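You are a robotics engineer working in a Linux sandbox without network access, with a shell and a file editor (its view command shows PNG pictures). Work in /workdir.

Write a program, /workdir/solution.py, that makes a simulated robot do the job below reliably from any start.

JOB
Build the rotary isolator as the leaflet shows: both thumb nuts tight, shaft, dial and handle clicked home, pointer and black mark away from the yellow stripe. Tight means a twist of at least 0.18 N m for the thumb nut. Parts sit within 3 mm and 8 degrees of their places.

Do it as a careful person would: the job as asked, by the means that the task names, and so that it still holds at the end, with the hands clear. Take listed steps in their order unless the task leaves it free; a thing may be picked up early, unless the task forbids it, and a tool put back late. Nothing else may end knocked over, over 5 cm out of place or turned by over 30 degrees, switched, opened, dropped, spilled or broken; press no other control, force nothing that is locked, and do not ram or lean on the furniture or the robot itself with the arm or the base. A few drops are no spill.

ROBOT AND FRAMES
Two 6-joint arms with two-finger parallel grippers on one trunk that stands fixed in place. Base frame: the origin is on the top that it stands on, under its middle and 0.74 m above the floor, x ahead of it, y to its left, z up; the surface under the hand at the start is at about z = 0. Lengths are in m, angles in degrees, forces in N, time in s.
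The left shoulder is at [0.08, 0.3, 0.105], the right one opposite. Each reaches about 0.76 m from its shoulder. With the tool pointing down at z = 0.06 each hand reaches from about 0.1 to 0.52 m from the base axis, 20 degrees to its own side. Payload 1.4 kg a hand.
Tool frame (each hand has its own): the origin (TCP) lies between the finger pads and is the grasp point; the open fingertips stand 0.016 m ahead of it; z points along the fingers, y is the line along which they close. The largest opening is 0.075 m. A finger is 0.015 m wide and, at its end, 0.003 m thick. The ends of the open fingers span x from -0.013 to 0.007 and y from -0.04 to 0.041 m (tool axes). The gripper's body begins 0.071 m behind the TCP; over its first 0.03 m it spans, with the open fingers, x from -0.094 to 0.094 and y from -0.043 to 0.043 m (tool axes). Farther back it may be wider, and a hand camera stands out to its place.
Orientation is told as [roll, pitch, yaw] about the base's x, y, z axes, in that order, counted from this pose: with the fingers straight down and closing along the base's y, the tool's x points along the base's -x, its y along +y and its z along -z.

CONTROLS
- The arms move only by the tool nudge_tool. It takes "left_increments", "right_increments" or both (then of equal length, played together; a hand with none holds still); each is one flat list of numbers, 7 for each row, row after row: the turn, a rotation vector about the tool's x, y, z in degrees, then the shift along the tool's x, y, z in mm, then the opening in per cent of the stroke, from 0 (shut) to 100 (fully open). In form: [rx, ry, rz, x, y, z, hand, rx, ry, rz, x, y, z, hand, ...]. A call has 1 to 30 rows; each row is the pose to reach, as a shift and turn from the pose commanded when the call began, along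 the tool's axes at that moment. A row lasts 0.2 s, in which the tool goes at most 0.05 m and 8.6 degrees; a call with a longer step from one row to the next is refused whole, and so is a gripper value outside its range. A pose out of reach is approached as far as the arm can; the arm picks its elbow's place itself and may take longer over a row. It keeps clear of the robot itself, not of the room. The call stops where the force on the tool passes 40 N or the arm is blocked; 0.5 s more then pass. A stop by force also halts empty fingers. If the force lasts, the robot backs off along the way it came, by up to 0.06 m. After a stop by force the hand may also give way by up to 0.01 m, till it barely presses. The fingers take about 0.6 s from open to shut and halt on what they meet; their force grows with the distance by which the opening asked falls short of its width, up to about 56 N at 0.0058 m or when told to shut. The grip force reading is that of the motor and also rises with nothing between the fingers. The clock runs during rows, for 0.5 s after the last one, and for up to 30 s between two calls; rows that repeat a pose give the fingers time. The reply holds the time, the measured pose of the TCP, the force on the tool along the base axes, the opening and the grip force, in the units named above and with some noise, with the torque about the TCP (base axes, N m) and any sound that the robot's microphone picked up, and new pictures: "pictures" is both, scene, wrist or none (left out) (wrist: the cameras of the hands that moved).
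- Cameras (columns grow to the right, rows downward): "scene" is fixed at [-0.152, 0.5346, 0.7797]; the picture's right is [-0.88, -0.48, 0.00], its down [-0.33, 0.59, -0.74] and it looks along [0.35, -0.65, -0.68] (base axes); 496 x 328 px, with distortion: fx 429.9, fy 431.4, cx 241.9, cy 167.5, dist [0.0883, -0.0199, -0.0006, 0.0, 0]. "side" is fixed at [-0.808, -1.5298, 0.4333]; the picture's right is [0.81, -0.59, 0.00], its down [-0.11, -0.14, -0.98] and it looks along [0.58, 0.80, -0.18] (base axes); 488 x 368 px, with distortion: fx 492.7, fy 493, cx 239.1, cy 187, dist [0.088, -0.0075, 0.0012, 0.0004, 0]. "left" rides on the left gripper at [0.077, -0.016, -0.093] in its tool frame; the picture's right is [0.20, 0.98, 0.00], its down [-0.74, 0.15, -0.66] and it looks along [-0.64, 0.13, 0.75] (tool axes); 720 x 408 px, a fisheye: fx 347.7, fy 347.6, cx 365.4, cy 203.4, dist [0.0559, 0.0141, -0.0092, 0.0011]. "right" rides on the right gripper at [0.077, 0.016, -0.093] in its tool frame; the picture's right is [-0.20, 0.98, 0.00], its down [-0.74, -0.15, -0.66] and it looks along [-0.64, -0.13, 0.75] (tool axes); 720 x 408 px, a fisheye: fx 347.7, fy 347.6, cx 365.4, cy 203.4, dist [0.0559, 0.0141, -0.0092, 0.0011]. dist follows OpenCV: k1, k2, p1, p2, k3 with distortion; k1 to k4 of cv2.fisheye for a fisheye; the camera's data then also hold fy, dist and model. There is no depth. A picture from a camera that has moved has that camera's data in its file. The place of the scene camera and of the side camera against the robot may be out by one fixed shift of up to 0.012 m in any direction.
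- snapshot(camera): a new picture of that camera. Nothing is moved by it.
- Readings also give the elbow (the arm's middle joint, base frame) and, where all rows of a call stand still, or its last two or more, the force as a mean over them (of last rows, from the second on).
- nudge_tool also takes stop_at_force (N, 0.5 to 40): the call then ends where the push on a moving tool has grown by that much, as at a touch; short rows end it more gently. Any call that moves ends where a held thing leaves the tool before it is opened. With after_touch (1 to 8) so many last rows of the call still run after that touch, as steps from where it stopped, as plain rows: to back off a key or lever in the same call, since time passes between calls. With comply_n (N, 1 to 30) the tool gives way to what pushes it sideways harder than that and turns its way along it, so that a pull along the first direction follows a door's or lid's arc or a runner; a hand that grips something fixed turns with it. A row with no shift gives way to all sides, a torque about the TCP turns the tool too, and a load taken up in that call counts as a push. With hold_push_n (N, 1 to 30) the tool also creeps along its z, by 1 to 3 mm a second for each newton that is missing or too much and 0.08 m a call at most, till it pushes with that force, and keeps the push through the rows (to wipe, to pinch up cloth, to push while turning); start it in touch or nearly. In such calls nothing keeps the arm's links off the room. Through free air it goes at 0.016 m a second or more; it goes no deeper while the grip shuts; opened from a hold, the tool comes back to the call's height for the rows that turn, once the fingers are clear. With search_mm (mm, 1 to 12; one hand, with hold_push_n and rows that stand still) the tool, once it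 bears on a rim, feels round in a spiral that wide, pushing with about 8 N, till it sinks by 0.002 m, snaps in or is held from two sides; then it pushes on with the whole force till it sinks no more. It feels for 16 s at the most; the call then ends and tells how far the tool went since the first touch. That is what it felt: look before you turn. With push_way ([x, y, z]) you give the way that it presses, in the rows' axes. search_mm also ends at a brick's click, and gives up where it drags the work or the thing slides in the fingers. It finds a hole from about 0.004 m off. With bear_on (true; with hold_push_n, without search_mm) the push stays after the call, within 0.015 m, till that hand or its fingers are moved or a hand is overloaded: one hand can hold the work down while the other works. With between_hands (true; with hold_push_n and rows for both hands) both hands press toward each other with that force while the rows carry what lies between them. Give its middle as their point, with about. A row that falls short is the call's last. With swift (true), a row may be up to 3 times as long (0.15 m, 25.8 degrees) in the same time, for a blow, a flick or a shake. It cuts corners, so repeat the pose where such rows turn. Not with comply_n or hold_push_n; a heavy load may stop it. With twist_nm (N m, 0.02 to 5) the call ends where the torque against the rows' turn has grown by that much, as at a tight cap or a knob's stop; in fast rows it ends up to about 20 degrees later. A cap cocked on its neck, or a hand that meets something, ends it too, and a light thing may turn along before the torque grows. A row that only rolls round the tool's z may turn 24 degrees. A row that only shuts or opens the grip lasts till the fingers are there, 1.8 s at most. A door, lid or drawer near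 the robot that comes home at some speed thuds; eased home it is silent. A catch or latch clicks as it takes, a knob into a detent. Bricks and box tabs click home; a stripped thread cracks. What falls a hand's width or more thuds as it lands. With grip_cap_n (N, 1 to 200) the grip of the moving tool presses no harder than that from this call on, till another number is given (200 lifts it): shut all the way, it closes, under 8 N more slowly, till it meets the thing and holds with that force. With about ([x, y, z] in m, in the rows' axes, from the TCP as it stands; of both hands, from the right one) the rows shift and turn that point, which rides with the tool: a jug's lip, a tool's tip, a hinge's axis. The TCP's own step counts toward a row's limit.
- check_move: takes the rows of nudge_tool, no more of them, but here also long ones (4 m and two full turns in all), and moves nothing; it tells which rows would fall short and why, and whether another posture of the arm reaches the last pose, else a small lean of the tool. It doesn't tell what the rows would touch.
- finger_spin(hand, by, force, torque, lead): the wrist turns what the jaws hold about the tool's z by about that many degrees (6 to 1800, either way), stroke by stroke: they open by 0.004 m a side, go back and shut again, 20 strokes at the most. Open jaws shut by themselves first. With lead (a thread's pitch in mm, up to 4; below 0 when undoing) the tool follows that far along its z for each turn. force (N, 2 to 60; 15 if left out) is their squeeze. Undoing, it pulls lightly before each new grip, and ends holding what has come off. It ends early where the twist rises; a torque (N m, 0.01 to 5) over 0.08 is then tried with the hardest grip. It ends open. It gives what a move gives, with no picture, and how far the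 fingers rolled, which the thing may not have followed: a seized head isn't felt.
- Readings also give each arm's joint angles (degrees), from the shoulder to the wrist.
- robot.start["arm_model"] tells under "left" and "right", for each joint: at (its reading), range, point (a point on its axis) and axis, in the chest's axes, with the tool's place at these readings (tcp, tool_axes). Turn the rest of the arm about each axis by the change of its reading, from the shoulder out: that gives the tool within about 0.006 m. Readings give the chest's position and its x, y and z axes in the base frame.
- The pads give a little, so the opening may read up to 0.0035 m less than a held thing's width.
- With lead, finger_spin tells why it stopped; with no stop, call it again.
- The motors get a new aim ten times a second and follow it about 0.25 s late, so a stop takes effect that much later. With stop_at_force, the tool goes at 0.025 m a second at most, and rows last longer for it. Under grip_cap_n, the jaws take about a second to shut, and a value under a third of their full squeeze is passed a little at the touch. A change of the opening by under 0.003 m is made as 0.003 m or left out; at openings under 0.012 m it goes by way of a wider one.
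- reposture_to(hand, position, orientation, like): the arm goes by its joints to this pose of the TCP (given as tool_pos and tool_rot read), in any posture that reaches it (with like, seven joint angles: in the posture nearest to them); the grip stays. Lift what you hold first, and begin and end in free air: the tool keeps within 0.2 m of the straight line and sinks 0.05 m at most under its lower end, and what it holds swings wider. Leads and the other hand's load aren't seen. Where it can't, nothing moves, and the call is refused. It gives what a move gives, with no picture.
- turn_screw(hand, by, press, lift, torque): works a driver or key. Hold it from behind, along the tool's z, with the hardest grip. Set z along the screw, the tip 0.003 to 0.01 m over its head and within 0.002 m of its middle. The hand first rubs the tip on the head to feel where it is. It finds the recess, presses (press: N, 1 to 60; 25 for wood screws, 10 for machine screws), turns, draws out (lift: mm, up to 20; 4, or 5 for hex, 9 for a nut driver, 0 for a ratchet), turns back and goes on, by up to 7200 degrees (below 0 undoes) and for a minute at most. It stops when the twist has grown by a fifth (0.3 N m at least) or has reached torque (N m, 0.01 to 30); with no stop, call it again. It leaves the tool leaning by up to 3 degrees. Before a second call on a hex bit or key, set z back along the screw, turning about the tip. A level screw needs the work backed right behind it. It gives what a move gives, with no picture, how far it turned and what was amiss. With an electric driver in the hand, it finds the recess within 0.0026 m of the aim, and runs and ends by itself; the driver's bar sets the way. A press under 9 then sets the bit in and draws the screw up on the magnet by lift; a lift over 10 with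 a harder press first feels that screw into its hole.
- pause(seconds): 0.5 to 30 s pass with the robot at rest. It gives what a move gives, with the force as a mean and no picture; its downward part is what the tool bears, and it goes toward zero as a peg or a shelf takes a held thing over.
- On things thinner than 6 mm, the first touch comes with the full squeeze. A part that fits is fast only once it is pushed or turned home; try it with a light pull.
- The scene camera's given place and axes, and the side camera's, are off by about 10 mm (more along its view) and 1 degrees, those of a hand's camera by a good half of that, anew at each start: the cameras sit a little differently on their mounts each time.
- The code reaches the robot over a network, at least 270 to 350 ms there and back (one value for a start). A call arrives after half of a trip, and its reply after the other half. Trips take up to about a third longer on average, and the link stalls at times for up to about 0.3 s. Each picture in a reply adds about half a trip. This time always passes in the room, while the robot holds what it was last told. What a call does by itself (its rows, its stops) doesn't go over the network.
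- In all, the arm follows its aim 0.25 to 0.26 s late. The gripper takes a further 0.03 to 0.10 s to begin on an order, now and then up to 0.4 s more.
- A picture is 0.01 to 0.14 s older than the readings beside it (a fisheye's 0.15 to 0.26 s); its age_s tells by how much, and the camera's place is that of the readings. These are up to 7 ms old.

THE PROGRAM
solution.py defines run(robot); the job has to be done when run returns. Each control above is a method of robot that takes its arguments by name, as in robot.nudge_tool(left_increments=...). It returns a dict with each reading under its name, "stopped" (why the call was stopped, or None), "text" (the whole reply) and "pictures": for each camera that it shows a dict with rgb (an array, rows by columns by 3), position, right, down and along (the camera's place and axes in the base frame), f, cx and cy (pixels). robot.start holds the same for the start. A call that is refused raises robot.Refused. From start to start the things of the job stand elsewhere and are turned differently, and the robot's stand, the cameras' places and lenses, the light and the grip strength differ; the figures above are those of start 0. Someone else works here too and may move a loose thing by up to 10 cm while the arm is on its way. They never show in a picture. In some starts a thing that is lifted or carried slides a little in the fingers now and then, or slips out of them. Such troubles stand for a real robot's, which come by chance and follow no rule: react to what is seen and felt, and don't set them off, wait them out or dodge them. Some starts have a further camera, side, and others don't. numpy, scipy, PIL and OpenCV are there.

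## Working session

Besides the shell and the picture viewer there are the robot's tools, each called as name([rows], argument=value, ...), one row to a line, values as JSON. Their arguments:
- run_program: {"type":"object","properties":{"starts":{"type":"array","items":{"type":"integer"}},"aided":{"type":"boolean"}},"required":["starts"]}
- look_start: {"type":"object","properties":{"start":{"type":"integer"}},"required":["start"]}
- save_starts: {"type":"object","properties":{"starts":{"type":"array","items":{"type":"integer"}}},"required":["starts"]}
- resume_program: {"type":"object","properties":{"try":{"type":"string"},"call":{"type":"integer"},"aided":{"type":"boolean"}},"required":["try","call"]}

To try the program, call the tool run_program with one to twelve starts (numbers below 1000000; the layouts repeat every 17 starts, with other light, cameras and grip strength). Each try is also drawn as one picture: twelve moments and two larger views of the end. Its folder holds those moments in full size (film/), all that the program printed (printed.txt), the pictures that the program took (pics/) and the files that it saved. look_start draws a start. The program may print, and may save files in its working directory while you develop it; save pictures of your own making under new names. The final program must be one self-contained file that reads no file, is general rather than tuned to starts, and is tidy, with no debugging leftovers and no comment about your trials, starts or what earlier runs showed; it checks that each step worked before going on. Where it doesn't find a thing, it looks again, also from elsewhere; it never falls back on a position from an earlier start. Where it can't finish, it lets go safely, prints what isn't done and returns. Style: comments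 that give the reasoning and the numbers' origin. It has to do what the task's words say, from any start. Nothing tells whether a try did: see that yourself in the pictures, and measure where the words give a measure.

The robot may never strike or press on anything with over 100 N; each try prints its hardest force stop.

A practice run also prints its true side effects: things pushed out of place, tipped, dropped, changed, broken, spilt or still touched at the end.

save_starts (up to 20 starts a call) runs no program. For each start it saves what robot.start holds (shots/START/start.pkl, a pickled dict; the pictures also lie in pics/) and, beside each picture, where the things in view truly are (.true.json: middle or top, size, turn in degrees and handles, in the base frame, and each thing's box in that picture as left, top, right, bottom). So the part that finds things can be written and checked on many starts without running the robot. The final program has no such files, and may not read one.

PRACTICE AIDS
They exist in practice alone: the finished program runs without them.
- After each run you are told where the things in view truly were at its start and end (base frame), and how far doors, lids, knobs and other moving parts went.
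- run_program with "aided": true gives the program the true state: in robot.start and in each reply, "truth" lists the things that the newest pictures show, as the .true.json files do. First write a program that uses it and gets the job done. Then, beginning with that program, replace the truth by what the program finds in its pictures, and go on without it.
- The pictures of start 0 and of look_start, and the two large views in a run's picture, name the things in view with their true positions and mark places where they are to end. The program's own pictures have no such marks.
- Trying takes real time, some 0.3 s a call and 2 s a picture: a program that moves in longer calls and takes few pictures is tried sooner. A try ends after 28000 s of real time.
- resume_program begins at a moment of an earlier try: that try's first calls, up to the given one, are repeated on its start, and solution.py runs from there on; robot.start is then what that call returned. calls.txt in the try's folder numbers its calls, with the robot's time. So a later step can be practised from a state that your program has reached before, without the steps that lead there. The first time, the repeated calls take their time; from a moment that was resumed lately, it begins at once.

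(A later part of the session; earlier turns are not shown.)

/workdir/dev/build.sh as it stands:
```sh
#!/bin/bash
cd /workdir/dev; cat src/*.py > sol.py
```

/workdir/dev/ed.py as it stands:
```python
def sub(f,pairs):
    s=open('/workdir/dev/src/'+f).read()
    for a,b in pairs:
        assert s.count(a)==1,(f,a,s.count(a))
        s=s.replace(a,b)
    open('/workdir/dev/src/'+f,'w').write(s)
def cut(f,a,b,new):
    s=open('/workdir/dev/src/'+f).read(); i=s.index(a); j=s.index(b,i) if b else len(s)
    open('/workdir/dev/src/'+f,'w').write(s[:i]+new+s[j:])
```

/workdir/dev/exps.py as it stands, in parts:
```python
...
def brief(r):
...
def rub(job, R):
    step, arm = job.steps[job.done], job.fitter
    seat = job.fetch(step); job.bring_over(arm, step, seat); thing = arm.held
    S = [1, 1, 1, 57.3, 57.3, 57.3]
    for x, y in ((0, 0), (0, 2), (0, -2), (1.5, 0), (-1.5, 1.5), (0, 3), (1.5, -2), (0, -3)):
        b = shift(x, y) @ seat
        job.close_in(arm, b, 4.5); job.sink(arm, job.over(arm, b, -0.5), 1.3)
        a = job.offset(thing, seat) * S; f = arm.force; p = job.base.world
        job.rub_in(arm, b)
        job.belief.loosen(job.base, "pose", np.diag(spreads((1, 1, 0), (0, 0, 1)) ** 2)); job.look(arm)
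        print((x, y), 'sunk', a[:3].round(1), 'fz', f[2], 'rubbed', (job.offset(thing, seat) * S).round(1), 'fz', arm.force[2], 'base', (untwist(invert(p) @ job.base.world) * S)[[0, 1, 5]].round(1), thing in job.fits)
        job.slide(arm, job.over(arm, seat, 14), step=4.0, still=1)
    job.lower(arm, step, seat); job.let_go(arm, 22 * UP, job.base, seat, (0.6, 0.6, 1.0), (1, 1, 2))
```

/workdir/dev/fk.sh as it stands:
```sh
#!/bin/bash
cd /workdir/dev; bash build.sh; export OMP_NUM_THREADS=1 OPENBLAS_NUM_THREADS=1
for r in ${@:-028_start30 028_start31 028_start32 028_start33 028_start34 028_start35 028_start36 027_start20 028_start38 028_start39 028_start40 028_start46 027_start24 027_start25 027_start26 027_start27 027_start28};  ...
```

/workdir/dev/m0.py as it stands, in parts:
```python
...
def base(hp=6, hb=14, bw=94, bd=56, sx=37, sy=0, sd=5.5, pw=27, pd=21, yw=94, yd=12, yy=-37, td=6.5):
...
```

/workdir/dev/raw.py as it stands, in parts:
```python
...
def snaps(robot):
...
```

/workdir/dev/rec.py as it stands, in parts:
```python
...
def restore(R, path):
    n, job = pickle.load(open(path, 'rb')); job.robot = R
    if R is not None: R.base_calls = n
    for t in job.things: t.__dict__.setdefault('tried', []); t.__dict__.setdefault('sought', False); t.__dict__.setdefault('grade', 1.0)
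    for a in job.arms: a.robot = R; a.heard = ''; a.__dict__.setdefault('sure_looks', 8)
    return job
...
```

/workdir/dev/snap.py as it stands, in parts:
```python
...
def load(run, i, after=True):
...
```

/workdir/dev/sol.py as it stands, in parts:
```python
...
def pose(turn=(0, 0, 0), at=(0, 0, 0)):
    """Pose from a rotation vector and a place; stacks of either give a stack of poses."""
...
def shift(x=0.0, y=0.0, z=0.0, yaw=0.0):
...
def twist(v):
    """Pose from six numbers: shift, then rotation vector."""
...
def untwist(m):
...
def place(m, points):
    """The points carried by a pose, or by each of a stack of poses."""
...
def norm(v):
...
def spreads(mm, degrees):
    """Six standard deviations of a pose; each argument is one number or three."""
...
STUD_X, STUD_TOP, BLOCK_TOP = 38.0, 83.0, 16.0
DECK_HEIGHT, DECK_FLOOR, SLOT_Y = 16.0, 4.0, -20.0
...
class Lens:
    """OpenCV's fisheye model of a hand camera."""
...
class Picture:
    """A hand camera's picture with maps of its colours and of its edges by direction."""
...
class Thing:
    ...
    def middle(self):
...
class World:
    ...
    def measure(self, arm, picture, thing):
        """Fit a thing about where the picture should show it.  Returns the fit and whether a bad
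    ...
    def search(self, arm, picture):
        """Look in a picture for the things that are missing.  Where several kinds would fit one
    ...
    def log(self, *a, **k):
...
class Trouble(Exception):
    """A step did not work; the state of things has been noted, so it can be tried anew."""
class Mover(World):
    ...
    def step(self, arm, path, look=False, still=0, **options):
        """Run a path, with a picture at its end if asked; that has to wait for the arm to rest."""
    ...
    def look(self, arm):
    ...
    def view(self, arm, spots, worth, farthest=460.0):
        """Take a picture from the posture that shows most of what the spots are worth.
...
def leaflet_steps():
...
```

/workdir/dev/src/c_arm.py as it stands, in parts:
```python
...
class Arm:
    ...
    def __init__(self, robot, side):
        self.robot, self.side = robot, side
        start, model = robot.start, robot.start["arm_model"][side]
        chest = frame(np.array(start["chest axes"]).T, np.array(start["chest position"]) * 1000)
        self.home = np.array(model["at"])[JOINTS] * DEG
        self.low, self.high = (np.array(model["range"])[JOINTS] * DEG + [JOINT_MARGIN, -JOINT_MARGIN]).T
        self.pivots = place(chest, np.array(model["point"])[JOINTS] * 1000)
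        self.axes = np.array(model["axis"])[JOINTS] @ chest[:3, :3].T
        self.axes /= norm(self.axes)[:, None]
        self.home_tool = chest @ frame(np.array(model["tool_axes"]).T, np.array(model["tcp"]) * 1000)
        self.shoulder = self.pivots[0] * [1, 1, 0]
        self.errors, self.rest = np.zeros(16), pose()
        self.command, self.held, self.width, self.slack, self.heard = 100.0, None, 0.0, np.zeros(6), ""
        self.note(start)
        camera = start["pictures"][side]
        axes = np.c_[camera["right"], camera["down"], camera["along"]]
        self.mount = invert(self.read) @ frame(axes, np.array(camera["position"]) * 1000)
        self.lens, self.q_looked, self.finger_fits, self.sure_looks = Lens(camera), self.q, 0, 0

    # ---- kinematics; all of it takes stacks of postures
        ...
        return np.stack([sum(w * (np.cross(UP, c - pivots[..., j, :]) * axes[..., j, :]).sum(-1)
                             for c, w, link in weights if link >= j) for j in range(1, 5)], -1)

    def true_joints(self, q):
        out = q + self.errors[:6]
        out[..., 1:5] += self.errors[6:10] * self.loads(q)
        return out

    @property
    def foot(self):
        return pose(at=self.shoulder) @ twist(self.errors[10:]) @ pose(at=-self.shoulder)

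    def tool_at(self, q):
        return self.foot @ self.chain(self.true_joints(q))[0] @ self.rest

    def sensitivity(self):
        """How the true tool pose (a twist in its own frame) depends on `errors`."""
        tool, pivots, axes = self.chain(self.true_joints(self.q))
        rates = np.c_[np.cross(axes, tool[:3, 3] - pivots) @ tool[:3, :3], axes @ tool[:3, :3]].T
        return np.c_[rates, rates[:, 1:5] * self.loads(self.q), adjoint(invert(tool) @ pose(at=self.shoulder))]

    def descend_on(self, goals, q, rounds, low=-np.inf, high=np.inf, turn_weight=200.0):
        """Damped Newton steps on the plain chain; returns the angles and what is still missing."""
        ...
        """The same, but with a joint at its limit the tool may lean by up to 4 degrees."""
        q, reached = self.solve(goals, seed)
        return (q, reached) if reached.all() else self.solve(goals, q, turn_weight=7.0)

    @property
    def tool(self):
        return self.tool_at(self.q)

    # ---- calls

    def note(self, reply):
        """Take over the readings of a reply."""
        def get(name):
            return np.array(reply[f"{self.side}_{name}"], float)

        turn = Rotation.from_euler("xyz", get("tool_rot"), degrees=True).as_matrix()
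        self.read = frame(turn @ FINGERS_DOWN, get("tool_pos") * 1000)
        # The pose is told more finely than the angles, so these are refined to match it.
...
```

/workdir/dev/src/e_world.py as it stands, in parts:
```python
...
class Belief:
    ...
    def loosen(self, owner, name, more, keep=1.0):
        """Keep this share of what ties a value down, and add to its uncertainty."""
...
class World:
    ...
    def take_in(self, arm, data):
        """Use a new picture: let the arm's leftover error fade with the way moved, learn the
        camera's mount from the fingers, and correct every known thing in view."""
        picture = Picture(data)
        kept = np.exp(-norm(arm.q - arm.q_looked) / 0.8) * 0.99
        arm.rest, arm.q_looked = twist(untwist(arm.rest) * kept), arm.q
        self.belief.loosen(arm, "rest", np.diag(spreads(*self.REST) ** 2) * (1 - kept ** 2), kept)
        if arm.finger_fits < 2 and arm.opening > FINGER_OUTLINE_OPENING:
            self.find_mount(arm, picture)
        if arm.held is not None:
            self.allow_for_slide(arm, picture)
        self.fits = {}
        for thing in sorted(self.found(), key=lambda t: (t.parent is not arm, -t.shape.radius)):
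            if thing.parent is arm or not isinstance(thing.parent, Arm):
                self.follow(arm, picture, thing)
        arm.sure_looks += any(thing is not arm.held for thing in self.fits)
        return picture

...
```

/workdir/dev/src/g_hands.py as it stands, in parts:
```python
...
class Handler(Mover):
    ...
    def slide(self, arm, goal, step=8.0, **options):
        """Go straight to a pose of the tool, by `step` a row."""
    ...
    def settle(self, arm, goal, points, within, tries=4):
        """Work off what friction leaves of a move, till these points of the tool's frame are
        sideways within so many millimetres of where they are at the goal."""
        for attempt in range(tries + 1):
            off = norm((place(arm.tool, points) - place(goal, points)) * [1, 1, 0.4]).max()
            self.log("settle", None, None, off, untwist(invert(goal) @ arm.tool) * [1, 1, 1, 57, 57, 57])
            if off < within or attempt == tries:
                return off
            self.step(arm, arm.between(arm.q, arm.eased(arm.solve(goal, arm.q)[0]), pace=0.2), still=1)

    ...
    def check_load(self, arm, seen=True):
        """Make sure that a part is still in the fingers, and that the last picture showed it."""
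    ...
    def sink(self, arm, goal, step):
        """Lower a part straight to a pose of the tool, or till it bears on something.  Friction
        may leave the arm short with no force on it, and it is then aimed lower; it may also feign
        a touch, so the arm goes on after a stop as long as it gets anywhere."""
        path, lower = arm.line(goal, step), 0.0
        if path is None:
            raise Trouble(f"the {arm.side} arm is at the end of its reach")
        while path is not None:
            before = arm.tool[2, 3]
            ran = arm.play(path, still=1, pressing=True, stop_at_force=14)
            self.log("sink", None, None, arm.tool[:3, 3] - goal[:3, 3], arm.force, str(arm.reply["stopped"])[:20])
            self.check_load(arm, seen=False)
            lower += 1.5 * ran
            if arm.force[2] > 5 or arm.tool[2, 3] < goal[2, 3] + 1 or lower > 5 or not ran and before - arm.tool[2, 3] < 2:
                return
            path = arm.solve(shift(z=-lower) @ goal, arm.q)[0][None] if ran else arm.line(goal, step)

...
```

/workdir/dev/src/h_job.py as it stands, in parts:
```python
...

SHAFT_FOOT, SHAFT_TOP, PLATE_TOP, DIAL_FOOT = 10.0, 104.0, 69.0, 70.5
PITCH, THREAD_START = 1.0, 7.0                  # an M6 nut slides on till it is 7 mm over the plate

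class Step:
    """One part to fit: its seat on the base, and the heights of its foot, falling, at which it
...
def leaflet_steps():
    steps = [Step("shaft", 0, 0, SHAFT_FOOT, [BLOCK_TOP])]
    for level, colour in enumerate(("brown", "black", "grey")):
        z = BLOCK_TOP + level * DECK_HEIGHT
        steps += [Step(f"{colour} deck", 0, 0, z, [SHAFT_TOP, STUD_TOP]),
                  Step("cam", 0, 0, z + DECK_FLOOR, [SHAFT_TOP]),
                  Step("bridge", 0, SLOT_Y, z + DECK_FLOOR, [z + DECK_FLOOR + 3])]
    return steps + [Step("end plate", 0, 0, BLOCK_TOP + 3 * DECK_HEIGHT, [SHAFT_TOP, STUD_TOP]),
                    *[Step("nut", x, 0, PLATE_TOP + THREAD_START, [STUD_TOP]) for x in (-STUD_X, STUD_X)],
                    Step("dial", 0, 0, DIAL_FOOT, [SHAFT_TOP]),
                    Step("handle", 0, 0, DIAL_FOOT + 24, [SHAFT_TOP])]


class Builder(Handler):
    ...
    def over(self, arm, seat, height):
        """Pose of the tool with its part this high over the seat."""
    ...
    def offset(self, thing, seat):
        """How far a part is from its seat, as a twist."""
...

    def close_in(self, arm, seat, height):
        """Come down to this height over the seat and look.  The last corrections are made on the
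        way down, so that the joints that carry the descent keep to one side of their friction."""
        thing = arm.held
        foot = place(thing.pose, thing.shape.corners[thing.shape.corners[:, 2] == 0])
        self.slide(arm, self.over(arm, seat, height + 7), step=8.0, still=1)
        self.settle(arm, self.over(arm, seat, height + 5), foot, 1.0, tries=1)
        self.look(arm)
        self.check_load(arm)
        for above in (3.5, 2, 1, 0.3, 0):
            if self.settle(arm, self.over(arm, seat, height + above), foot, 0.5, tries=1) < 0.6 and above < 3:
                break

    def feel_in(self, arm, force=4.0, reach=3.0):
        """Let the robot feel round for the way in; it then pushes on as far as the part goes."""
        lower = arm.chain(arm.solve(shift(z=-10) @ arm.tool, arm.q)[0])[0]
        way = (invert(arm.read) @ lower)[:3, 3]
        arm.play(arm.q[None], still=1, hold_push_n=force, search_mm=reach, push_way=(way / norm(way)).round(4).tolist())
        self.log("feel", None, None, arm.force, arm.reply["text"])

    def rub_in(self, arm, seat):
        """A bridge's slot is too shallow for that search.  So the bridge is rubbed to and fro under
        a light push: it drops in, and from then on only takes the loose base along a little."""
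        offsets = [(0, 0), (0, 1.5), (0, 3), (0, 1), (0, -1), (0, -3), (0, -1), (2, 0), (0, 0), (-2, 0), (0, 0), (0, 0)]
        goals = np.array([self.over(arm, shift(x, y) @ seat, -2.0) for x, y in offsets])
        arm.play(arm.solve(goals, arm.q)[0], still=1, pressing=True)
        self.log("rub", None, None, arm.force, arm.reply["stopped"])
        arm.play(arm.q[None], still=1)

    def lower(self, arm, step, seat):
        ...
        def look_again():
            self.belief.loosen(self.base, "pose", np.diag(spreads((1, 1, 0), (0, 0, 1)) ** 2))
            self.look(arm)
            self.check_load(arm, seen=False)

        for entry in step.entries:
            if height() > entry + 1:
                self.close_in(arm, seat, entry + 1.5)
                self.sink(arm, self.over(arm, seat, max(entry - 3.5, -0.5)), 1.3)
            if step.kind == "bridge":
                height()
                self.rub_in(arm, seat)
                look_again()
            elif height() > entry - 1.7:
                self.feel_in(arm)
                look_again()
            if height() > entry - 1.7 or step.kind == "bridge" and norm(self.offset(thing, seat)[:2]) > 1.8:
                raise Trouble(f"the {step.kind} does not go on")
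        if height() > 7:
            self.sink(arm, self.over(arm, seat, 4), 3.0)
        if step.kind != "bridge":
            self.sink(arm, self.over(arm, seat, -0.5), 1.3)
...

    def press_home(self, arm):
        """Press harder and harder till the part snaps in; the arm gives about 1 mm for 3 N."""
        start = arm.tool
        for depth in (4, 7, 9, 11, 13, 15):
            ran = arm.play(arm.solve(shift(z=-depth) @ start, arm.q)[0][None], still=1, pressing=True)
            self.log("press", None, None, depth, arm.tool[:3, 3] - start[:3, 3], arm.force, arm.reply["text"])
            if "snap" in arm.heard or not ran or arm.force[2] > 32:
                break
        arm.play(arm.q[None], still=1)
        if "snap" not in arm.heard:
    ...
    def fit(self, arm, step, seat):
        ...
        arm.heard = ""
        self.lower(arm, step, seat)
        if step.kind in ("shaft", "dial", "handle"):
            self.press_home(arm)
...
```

View /workdir/v/a.png

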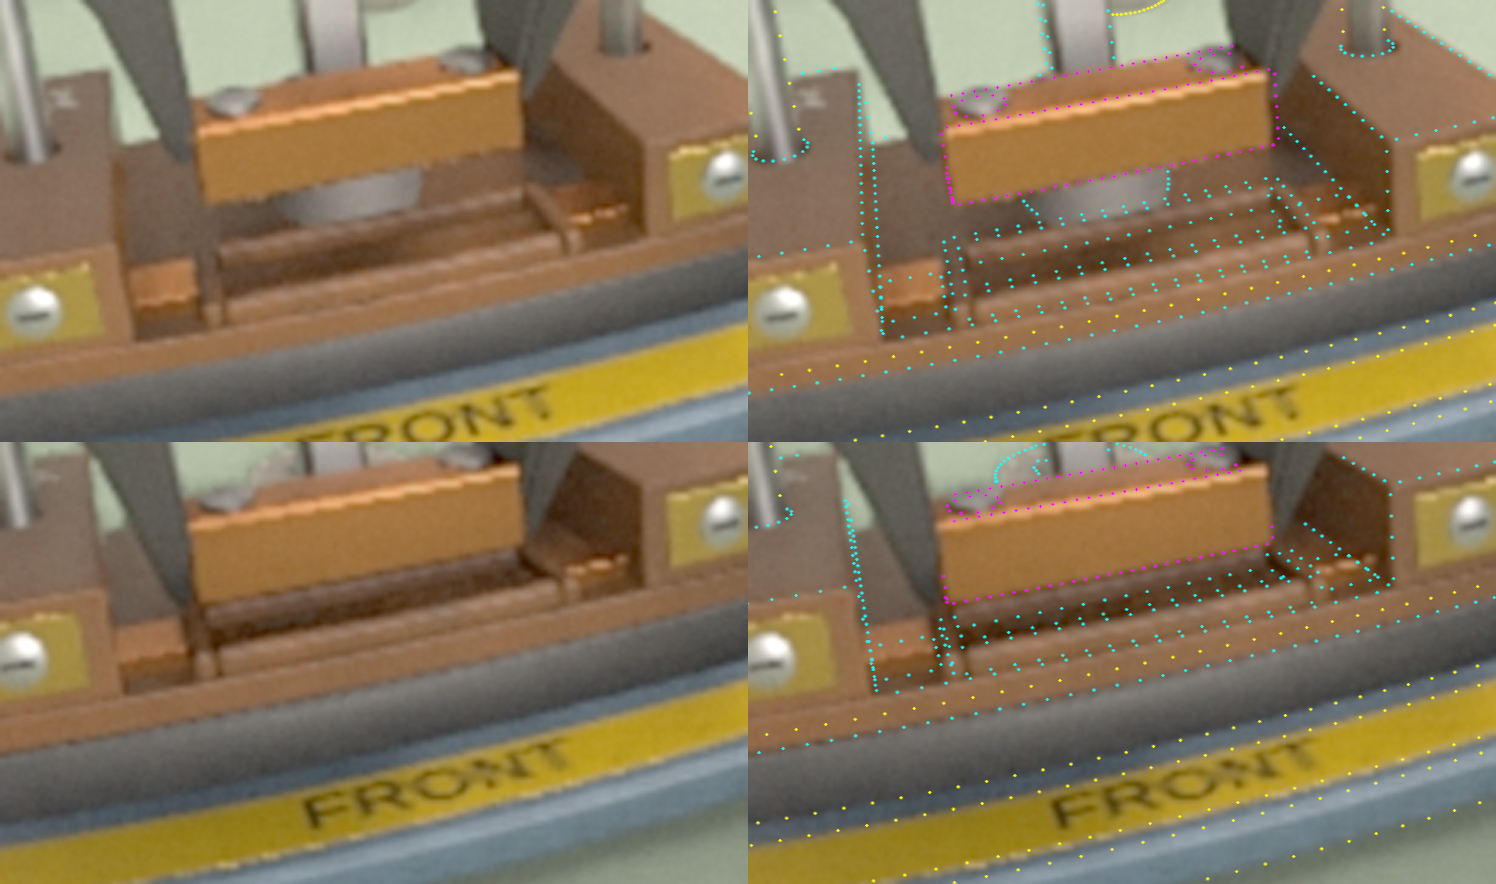

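```bash
cd /workdir/dev && python - <<'E'
import pickle, numpy as np, rec
L = pickle.load(open('../runs/034_start39/log.pkl', 'rb'))
for i, (n, kw, o) in enumerate(L):
    c = 106 + i
    if 138 <= c <= 166 and n == 'nudge_tool':
        r = np.array(kw['right_increments']).reshape(-1, 7)[-1]
        print(c, o['right_tool_pos'], o['right_joint angles'], o['right_contact_force'], o['right_moment'], r[3:6].round(1), rec.brief(o['text'])[:40])
E
```

```text
138 [0.271, -0.1451, 0.1239] [46.8, -20.7, 0.0, 125.2, 48.3, 116.4, 41.4] [-0.8, 0.3, 0.5] [-0.04, 0.03, -0.02] [ -23.5 -200.7  -73.5] 
139 [0.2745, -0.1425, 0.1212] [46.1, -20.1, 0.0, 125.5, 46.7, 115.2, 39.7] [-0.4, 0.4, 0.8] [-0.06, -0.01, 0.01] [-1.6  2.8  3.8] 
140 [0.2739, -0.1412, 0.0594] [46.4, -17.5, 0.0, 137.9, 31.8, 115.2, 39.9] [-0.5, 0.8, 1.3] [-0.04, 0.03, 0.0] [38.1  0.1 50. ] 
141 [0.2747, -0.1414, 0.0576] [46.3, -17.4, 0.0, 138.4, 31.0, 115.2, 39.7] [-2.5, 0.7, 8.2] [-0.08, 0.07, -0.04] [ 1.6 -0.7  2.6] 
142 [0.275, -0.1411, 0.0576] [46.2, -17.4, 0.0, 138.4, 30.9, 115.2, 39.6] [-1.3, -0.4, 6.6] [-0.05, 0.05, 0.01] [ 0. -0. -0.] 
143 [0.2759, -0.1402, 0.0571] [46.2, -16.9, 0.0, 138.2, 30.8, 115.2, 39.7] [-3.8, -2.5, 10.0] [-0.07, 0.05, 0.03] [2.3 0.3 0.9] 
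144 [0.2759, -0.1397, 0.0564] [46.4, -16.8, 0.0, 138.3, 30.5, 115.4, 40.0] [-4.9, -2.5, 18.0] [-0.08, 0.08, 0.01] [ 3.3 -0.4  2.4] 
145 [0.2759, -0.14, 0.0539] [46.3, -16.8, 0.0, 138.9, 29.8, 115.4, 40.2] [-5.8, -1.1, 19.8] [-0.13, 0.1, 0.01] [ 3.7 -1.8  2. ] 
146 [0.2761, -0.1399, 0.0537] [46.2, -16.8, 0.0, 139.0, 29.6, 115.3, 40.5] [-7.5, -1.9, 19.2] [-0.12, 0.05, -0.02] [ 4.2 -2.8  0.2] 
147 [0.2766, -0.1397, 0.053] [46.2, -16.6, 0.0, 139.0, 29.5, 115.3, 40.4] [-8.3, -1.9, 25.1] [-0.11, 0.08, -0.03] [ 3.  -1.9  0.5] 
148 [0.2769, -0.1409, 0.0482] [46.0, -16.4, 0.0, 140.1, 28.0, 115.3, 40.1] [-8.1, -1.2, 26.7] [-0.11, 0.01, -0.03] [ 6.  -1.7  3.6] 
149 [0.2789, -0.1399, 0.0468] [46.1, -15.9, 0.0, 140.2, 27.1, 115.8, 39.8] [-6.3, 0.5, 24.4] [-0.14, 0.03, -0.02] [0.9 0.  1.2] 
150 [0.2795, -0.1405, 0.0467] [45.9, -16.0, 0.0, 140.4, 26.8, 115.7, 39.7] [-8.0, -0.1, 26.2] [-0.13, 0.05, -0.06] [-5.   1.4  1.5] 
151 [0.2805, -0.1401, 0.0473] [45.9, -16.0, 0.0, 140.4, 26.5, 115.7, 39.5] [-6.9, -1.0, 25.4] [-0.14, 0.12, -0.04] [ 0. -0. -0.] 
152 [0.2737, -0.1393, 0.0521] [46.9, -17.4, 0.0, 140.1, 29.0, 116.0, 42.1] [3.1, 1.2, 5.7] [0.01, -0.09, 0.02] [  2.3  -1.2 -12.7] 
153 [0.2613, -0.1482, 0.0466] [46.8, -17.6, 0.0, 140.0, 32.9, 114.8, 42.1] [0.2, -0.3, -1.1] [-0.02, -0.02, 0.04] [-0.2 -2.1 -1.6] 
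154 [0.2657, -0.1462, 0.0468] [46.6, -17.0, 0.0, 139.8, 31.8, 115.0, 41.7] [-4.6, -1.8, 3.8] [0.04, 0.1, 0.03] [-12.1   6.4   4.4] 
155 [0.2657, -0.1462, 0.0469] [46.6, -17.0, 0.0, 139.8, 31.8, 115.0, 41.6] [-3.3, -1.9, 3.1] [0.06, 0.09, 0.01] [ 0. -0. -0.] 
156 [0.2669, -0.1463, 0.0475] [46.8, -17.1, 0.0, 139.9, 31.4, 115.5, 40.9] [-5.5, -0.1, 8.1] [0.07, 0.15, 0.1] [-11.6   5.6   1.7] 
157 [0.2673, -0.1465, 0.0464] [47.1, -16.7, 0.0, 140.0, 31.2, 116.1, 41.0] [-13.1, -5.9, 16.1] [0.29, 0.2, 0.25] [-6.9  4.3  3.4] 
158 [0.2791, -0.1395, 0.0482] [46.7, -16.3, 0.0, 140.5, 26.9, 117.1, 41.9] [-6.9, -0.8, 3.1] [-0.07, 0.11, 0.01] [-7.6  4.9  2.6] 
159 [0.279, -0.1389, 0.0503] [46.4, -16.9, 0.0, 140.5, 26.9, 116.4, 41.5] [-4.0, 1.3, -2.3] [-0.07, 0.07, -0.08] [ 3.1 -2.3 -4.3] 
160 [0.2784, -0.1379, 0.0499] [46.7, -16.8, 0.0, 140.4, 27.0, 116.3, 41.3] [-3.5, -2.3, -1.0] [0.02, 0.05, -0.02] [ 5.8 -3.1  0.5] 
161 [0.2784, -0.1387, 0.0467] [46.7, -16.2, 0.0, 140.8, 26.6, 116.5, 41.2] [-4.6, -0.6, 5.0] [-0.07, 0.05, -0.02] [ 7.1 -3.9  3.4] 
162 [0.2784, -0.1389, 0.0464] [46.7, -16.2, 0.0, 140.8, 26.5, 116.5, 41.2] [-5.6, 0.7, 7.3] [-0.15, 0.06, -0.07] [ 0.9 -0.   1.2] 
163 [0.2783, -0.1387, 0.0462] [46.8, -16.1, 0.0, 140.8, 26.5, 116.8, 41.1] [-8.1, 2.2, 11.6] [-0.28, 0.07, -0.11] [-0. -0.  0.] 
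164 [0.2788, -0.1383, 0.0468] [46.8, -15.8, 0.0, 140.4, 26.8, 116.7, 41.1] [-6.3, -1.4, 2.7] [-0.09, 0.04, -0.1] [-5.7  2.9 -1.9] 
165 [0.2789, -0.1383, 0.0468] [46.8, -15.8, 0.0, 140.3, 26.8, 116.7, 41.1] [-5.7, -0.7, 2.5] [-0.03, 0.04, -0.11] [ 0. -0.  0.] 
166 [0.2827, -0.1377, 0.0603] [46.8, -17.2, 0.0, 138.7, 28.5, 117.6, 41.1] [0.3, 0.0, -1.6] [0.08, 0.02, 0.03] [ -5.1  -2.8 -10. ] 
```

```bash
cd /workdir/dev && cat > t34.py <<'E'
"""first picture after a pick: what the edges alone say against the pose expected from the pick"""
import sys, glob, snap, collections, rec
from sol import *
rec.OUT[0] = open('/dev/null', 'w'); np.set_printoptions(precision=2, suppress=True, linewidth=150)
D = collections.defaultdict(list)
for run in sorted(glob.glob('/workdir/runs/' + sys.argv[1] + '*')):
    run = run.split('/')[-1]; S = snap.snaps(run); prev = {0: None, 1: None}
    for i, (k, data, b, a) in enumerate(S):
        held = b['arms'][k][1]
        if held and held != prev[k]:
            job, arm, d = snap.load(run, i, after=False); t = arm.held
            fit, _ = job.measure(arm, Picture(d), t)
            if fit and fit.grade > 0.6:
                ray = fit.view[:3, :3].T @ fit.view[:3, 3]; r = norm(ray); ray /= r
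                m = twist(fit.offset); dm = place(m, t.shape.middle[None])[0] - t.shape.middle
                D[t.kind.split()[-1]].append((dm @ ray, norm(dm - ray * (dm @ ray)), r, np.sqrt(ray @ fit.noise[:3, :3] @ ray)))
        prev[k] = held
for k, v in D.items():
    v = np.array(v); print(f'{k:7s} n={len(v)} depth offset', np.percentile(v[:, 0], [10, 50, 90]), 'across', np.percentile(v[:, 1], [50, 90]), 'range', np.median(v[:, 2]).round(), 'claimed sd', np.median(v[:, 3]).round(2))
E
python t34.py 028
```

```text
shaft   n=12 depth offset [0.53 1.64 3.16] across [0.96 2.6 ] range 158.0 claimed sd 1.46
deck    n=36 depth offset [-2.15 -0.37  0.48] across [0.85 2.09] range 122.0 claimed sd 0.48
cam     n=27 depth offset [-2.11 -1.48 -0.89] across [0.39 0.86] range 136.0 claimed sd 1.2
bridge  n=31 depth offset [-0.57  0.71  1.64] across [0.31 0.6 ] range 137.0 claimed sd 1.8
plate   n=7 depth offset [-1.08 -0.17  0.22] across [0.85 1.12] range 138.0 claimed sd 0.51
nut     n=14 depth offset [-1.36 -0.61  0.03] across [0.59 1.89] range 136.0 claimed sd 1.19
dial    n=8 depth offset [-1.6  -0.47 -0.05] across [0.36 0.7 ] range 147.0 claimed sd 0.62
handle  n=7 depth offset [-1.62 -0.31 -0.02] across [0.39 0.66] range 143.0 claimed sd 0.75
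```

```bash
cd /workdir/dev && python - <<'E'
import pickle, glob, numpy as np, rec
for f in sorted(glob.glob('/workdir/runs/028_*/log.pkl')):
    L = pickle.load(open(f, 'rb')); F = []; P = []
    for i, (n, kw, o) in enumerate(L[1:], 1):
        if n != 'nudge_tool': continue
        side = 'right' if 'right_increments' in kw else 'left'; r = np.array(kw[side + '_increments']).reshape(-1, 7)
        if len(kw) == 1 and len(r) == 2 and np.linalg.norm(r[0, 3:6]) < 5 and r[0, 6] == r[1, 6]: F.append(o[side + '_contact_force'][2])
        if 'pictures' in kw: P.append(np.linalg.norm(o[side + '_contact_force']))
    print(f[-15:-8], len(F), 'settle fz', np.percentile(F, [0, 10, 50, 90, 98, 100]).round(1), '| picture |F|', np.percentile(P, [50, 90, 98, 100]).round(1))
E
```

```text
start30 127 settle fz [-2.5 -1.2  0.6  1.6 15.9 20.8] | picture |F| [2.  3.1 4.  6. ]
start31 150 settle fz [-2.9 -0.9  0.4  1.9 16.2 18.3] | picture |F| [2.1 3.6 4.6 5.5]
start32 39 settle fz [-1.9 -1.1  0.7  1.9 13.6 17.9] | picture |F| [2.3 3.9 4.9 6.2]
start33 143 settle fz [-2.2 -0.9  0.5  1.6 20.4 26.9] | picture |F| [2.1 3.7 4.3 5.9]
start34 149 settle fz [-3.  -0.9  0.5  1.6 12.7 21.1] | picture |F| [2.1 2.9 4.5 5.7]
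start35 51 settle fz [-2.  -1.3  0.3  1.9  9.5 14.6] | picture |F| [1.7 2.7 4.1 4.2]
start36 2 settle fz [-1.4 -1.2 -0.5  0.2  0.4  0.4] | picture |F| [2.1 3.  3.7 3.9]
start37 39 settle fz [-2.  -0.8  0.4  1.  14.3 19.6] | picture |F| [1.9 3.6 5.5 5.8]
start38 146 settle fz [-2.7 -1.   0.5  1.7 15.6 18.3] | picture |F| [2.1 3.5 4.2 5.5]
start39 160 settle fz [-2.7 -1.2  0.3  1.6 16.1 21.6] | picture |F| [2.1 3.4 3.9 4.4]
start40 140 settle fz [-3.  -1.2  0.6  6.9 19.9 28.7] | picture |F| [2.  3.3 5.7 7.1]
start46 74 settle fz [-2.5 -1.1  0.4  1.5  7.5 13.5] | picture |F| [1.7 2.9 3.6 3.9]
```

```bash
cd /workdir/dev && cat > /tmp/e4.py <<'E'
import sys; sys.path.insert(0, '/workdir/dev')
from ed import *
sub('g_hands.py', [('''            if off < within or attempt == tries:
''', '''            if off < within or attempt == tries or arm.bears:
'''), ('if arm.force[2] > 5 or arm.tool', 'if arm.bears or arm.tool')])
sub('c_arm.py', [('''    # ---- calls
''', '''    @property
    def bears(self):
        """Whether the tool rests on something; in free air the force reads up to 3 N."""
        return self.force[2] > 5

    # ---- calls
'''), ('''        self.lens, self.q_looked, self.finger_fits, self.sure_looks = Lens(camera), self.q, 0, 0
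''', '''        self.lens, self.finger_fits, self.sure_looks = Lens(camera), 0, 0
        self.q_looked, self.force_looked = self.q, self.force
''')])
sub('e_world.py', [('''        arm.rest, arm.q_looked = twist(untwist(arm.rest) * kept), arm.q
''', '''        bent = 0.3 * max(norm(arm.force - arm.force_looked) - 5, 0)     # the links give 0.3 mm a newton
        arm.rest, arm.q_looked, arm.force_looked = twist(untwist(arm.rest) * kept), arm.q, arm.force
        self.belief.loosen(arm, "rest", np.diag(spreads(bent, bent / 3) ** 2))
''')])
cut('h_job.py', '    def close_in(', '    def feel_in', '''    def close_in(self, arm, seat, height):
        """Come down to this height over the seat and look.  The last corrections are made on the
        way down, so that the joints that carry the descent keep to one side of their friction.
        A bridge has only 2.5 mm to pass the cam, so it comes down farther out."""
        thing = arm.held
        foot = place(thing.pose, thing.shape.corners[thing.shape.corners[:, 2] == 0])
        wide = shift(y=-2.5 * (thing.kind == "bridge")) @ seat
        self.slide(arm, self.over(arm, wide, height + 7), step=8.0, still=1)
        self.settle(arm, self.over(arm, wide, height + 5), foot, 1.0, tries=1)
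        self.look(arm)
        self.check_load(arm)
        for above in (3.5, 2, 1, 0.3, 0):
            off = self.settle(arm, self.over(arm, wide if above > 3 else seat, height + above), foot, 0.5, tries=1)
            if off < 0.6 and above < 3 or arm.bears:
                break

''')
E
python /tmp/e4.py; bash build.sh; sed -i "s/a.__dict__.setdefault('sure_looks', 8)/a.__dict__.setdefault('sure_looks', 8); a.__dict__.setdefault('force_looked', a.force)/" rec.py; python -c "import sol"; sed -i 's/for x, y in ((0, 0), (0, 2), (0, -2), (1.5, 0), (-1.5, 1.5), (0, 3), (1.5, -2), (0, -3)):/for x, y in ((0, 0), (0, -2), (1.5, 0), (-1.5, 1.2), (1.5, -2), (0, -3), (0, 2)):/' exps.py
```

```text
(no output)
```

resume_program(try="028_start39", call=106)

```text
start 39: the program ran to its end; ended at 486 s after 126 calls; force stops 0; side effects: none; picture: runs/035_start39/film.png
truly, at the start (base frame, m): contact deck middle [0.15, -0.089, 0.008], turned 151.0 degrees; contact bridge middle [0.143, -0.006, 0.005], turned 143.0 degrees; switch cam middle [0.351, -0.289, 0.006], turned 178.0 degrees; contact deck middle [0.374, 0.076, 0.008], turned -75.0 degrees; contact bridge middle [0.235, -0.436, 0.005], turned 67.0 degrees; switch cam middle [0.27, -0.337, 0.006], turned -112.0 degrees; contact deck middle [0.401, 0.294, 0.008], turned 133.0 degrees; contact bridge middle [0.17, -0.299, 0.005], turned 45.0 degrees; switch cam middle [0.436, -0.185, 0.006], turned -119.0 degrees; end plate middle [0.27, 0.194, 0.007], turned 173.0 degrees; square shaft middle [0.332, -0.01, 0.047], turned -62.0 degrees; thumb nut middle [0.408, -0.399, 0.007], turned -84.0 degrees; thumb nut middle [0.39, -0.493, 0.007], turned 71.0 degrees; dial plate middle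 [0.276, -0.274, 0.012], turned -104.0 degrees; switch handle middle [0.205, -0.531, 0.015], turned 13.0 degrees; isolator base middle [0.295, -0.15, 0.042], turned -90.0 degrees
truly, at the end (base frame, m): contact deck middle [0.295, -0.15, 0.024], turned -90.0 degrees; contact bridge middle [0.275, -0.149, 0.025], turned 90.0 degrees; switch cam middle [0.351, -0.289, 0.006], turned 178.0 degrees; contact deck middle [0.374, 0.076, 0.008], turned -75.0 degrees; contact bridge middle [0.235, -0.436, 0.005], turned 67.0 degrees; switch cam middle [0.295, -0.15, 0.026], turned -90.0 degrees; contact deck middle [0.401, 0.294, 0.008], turned 133.0 degrees; contact bridge middle [0.317, -0.404, 0.005], turned 141.0 degrees; switch cam middle [0.436, -0.185, 0.006], turned -119.0 degrees; end plate middle [0.27, 0.194, 0.007], turned 173.0 degrees; square shaft middle [0.295, -0.15, 0.057], turned -90.0 degrees; thumb nut middle [0.408, -0.399, 0.007], turned -84.0 degrees; thumb nut middle [0.39, -0.493, 0.007], turned 71.0 degrees; dial plate middle [0.276, -0.274, 0.012], turned -104.0 degrees; switch handle middle [0.205, -0.531, 0.015], turned 13.0 degrees; isolator base middle [0.295, -0.15, 0.042], turned -90.0 degrees
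(0, 0) sunk [-1.5  1.2  0.1] fz 0.7 rubbed [-0.7  1.  -0.9  0.2  0.1  0.1] fz 0.5 base [0.2 0.8 0.2] True
(0, -2) sunk [-0.2  1.7  0.4] fz 1.9 rubbed [-0.2  1.1 -0.9  0.1 -0.4 -0.1] fz 0.2 base [-0.2  0.4 -0.1] True
(1.5, 0) sunk [-1.3  0.7  0.4] fz 5.8 rubbed [-0.5  0.8 -0.9 -0.   0.   0.4] fz -0.1 base [-0.   0.1 -0.2] True
(-1.5, 1.2) sunk [ 0.8 -0.5  0.7] fz 8.9 rubbed [ 0.5 -0.5  0.6 -0.   0.7  0.7] fz 5.2 base [-0.1 -0.2 -0.1] True
(1.5, -2) sunk [-0.7  1.4 -0.9] fz 3.3 rubbed [ 0.1  0.6 -0.8 -0.8  0.6  0.4] fz 3.7 base [-0.2 -0.1  0. ] True
(0, -3) sunk [ 0.6  1.1 -0. ] fz 3.1 rubbed [ 0.3  0.7 -1.1 -0.5 -0.2  0.3] fz 8.9 base [-0.2 -0.  -0. ] True
(0, 2) sunk [-1.1 -2.1  1.6] fz 8.8 rubbed [-0.4 -2.2  1.7 -0.   0.3  0.1] fz 2.7 base [ 0.  -0.1 -0.1] True
done 3 cpu 11 wall 318 MB 230
```

```bash
cd /workdir/dev && cat > t35.py <<'E'
"""seated parts: what the edges alone say against the nominal seat (base frame), over all later pictures"""
import sys, glob, snap, collections, rec
from sol import *
rec.OUT[0] = open('/dev/null', 'w'); np.set_printoptions(precision=2, suppress=True, linewidth=150)
D = collections.defaultdict(list); nominal = {}
for s in leaflet_steps(): nominal.setdefault(s.kind, []).append(s.seat[:3, 3])
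for run in sorted(glob.glob('/workdir/runs/' + sys.argv[1] + '*')):
    run = run.split('/')[-1]; k, data, b, a = snap.snaps(run)[-1]
    job, arm, d = snap.load(run, -1)
    for t in job.things:
        if t.parent is job.base:
            o = min((t.pose[:3, 3] - n for n in nominal[t.kind]), key=norm); D[t.kind.split()[-1]].append(o)
for k, v in D.items(): print(f'{k:7s}', len(v), 'median', np.median(v, 0), 'p10', np.percentile(v, 10, axis=0), 'p90', np.percentile(v, 90, axis=0))
E
python t35.py 028
```

```text
shaft   11 median [ 0.07 -0.09 -0.53] p10 [-0.02 -0.41 -0.69] p90 [ 0.12 -0.06 -0.22]
deck    26 median [-0.06  0.22 -1.48] p10 [-0.41 -0.53 -1.74] p90 [ 0.45  0.42 -1.18]
plate   7 median [ 0.31 -0.01 -0.65] p10 [-0.18 -0.58 -0.76] p90 [ 0.57  0.15 -0.5 ]
dial    7 median [-0.16 -0.08 -1.18] p10 [-0.31 -0.18 -1.32] p90 [-0.04  0.03 -1.02]
handle  6 median [-0.07 -0.14 -0.88] p10 [-0.5  -0.26 -1.1 ] p90 [ 0.13 -0.06 -0.47]
cam     26 median [-0.02  0.   -1.14] p10 [-0.21 -0.27 -1.6 ] p90 [ 0.31  0.16 -0.66]
bridge  25 median [-0.14 -0.62 -0.93] p10 [-0.54 -1.36 -1.39] p90 [ 0.43 -0.21 -0.67]
nut     14 median [-0.16 -0.12 -7.25] p10 [-0.44 -0.24 -7.57] p90 [-0.05 -0.02 -7.07]
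```

```bash
cd /workdir/dev && cat > /tmp/e5.py <<'E'
import sys; sys.path.insert(0, '/workdir/dev')
from ed import *
sub('h_job.py', [('SHAFT_FOOT, SHAFT_TOP, PLATE_TOP, DIAL_FOOT = 10.0, 104.0, 69.0, 70.5\n',
 '# Heights on the base, as close pictures of the built-in parts give them.\nSHAFT_FOOT, STACK_FOOT, PLATE_TOP, DIAL_FOOT, SHAFT_TOP = 9.5, 15.0, 69.0, 69.5, 104.0\n'),
 ('z = BLOCK_TOP + level * DECK_HEIGHT', 'z = STACK_FOOT + level * DECK_HEIGHT'),
 ('Step("bridge", 0, SLOT_Y, z + DECK_FLOOR, [z + DECK_FLOOR + 3])', 'Step("bridge", 0, SLOT_Y - 0.5, z + DECK_FLOOR, [])'),
 ('Step("end plate", 0, 0, BLOCK_TOP + 3 * DECK_HEIGHT', 'Step("end plate", 0, 0, STACK_FOOT + 3 * DECK_HEIGHT')])
cut('h_job.py', '    def rub_in(', '    def press_home', '''    def look_again(self, arm):
        """Measure where the part has got to; its push may have moved the loose base."""
        self.belief.loosen(self.base, "pose", np.diag(spreads((1, 1, 0), (0, 0, 1)) ** 2))
        self.look(arm)
        self.check_load(arm, seen=False)

    def lower(self, arm, step, seat):
        """Thread the part over or into what it meets, down to its seat."""
        thing = arm.held

        def height():
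            self.log("at", None, None, self.offset(thing, seat) * [1, 1, 1, 57.3, 57.3, 57.3])
            return self.offset(thing, seat)[2]

        for entry in step.entries:
            if height() > entry + 1:
                self.close_in(arm, seat, entry + 1.5)
                self.sink(arm, self.over(arm, seat, max(entry - 3.5, -0.5)), 1.3)
            if height() > entry - 1.7:
                self.feel_in(arm)
                self.look_again(arm)
            if height() > entry - 1.7:
                raise Trouble(f"the {step.kind} does not go on")
        if height() > 7:
            self.sink(arm, self.over(arm, seat, 4), 3.0)
        self.sink(arm, self.over(arm, seat, 0), 1.3)
        if height() > 7.5:
            raise Trouble(f"the {step.kind} sticks on its way down")

    def slot_in(self, arm, seat):
        """Put a bridge into its slot, whose 2.5 mm rim is too low for that search.  A picture tells
        whether it is down; if not, places round about are tried, and at last the lowest is taken."""
        aims, heights = [shift(x, y) @ seat for x, y in ((0, 0), (0, -1.4), (0, 1.2), (1.1, 0), (-1.1, 0))], []
        for attempt in range(len(aims) + 3):
            aim = aims[attempt] if attempt < len(aims) else aims[np.argmin(heights[:len(aims)])]
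            self.close_in(arm, aim, 4.5)
            self.sink(arm, self.over(arm, aim, -1.5), 1.3)
            self.look_again(arm)
            off = self.offset(arm.held, seat)
            self.log("slot", None, None, off * [1, 1, 1, 57.3, 57.3, 57.3])
            heights.append(off[2])
            if off[2] < 0.8 or attempt >= len(aims) and off[2] < min(min(heights) + 0.5, 2):
                return
        raise Trouble("the bridge does not go into its slot")

''')
sub('h_job.py', [('''        self.lower(arm, step, seat)
''', '''        if step.kind == "bridge":
            self.slot_in(arm, seat)
        else:
            self.lower(arm, step, seat)
''')])
E
python /tmp/e5.py; bash build.sh; echo '{}' > cfg.json; bash fk.sh 028_start32 028_start46
```

```text
157 MB 028_start32 22 38 20 22 37 21 22 24 21 34 25 72 105 22 24 | 511 calls 173 pics 3393 rows 29 s
151 MB 028_start46 22 24 20 22 25 20 21 37 20 21 24 92 73 21 23 | 467 calls 159 pics 2997 rows 29 s
```

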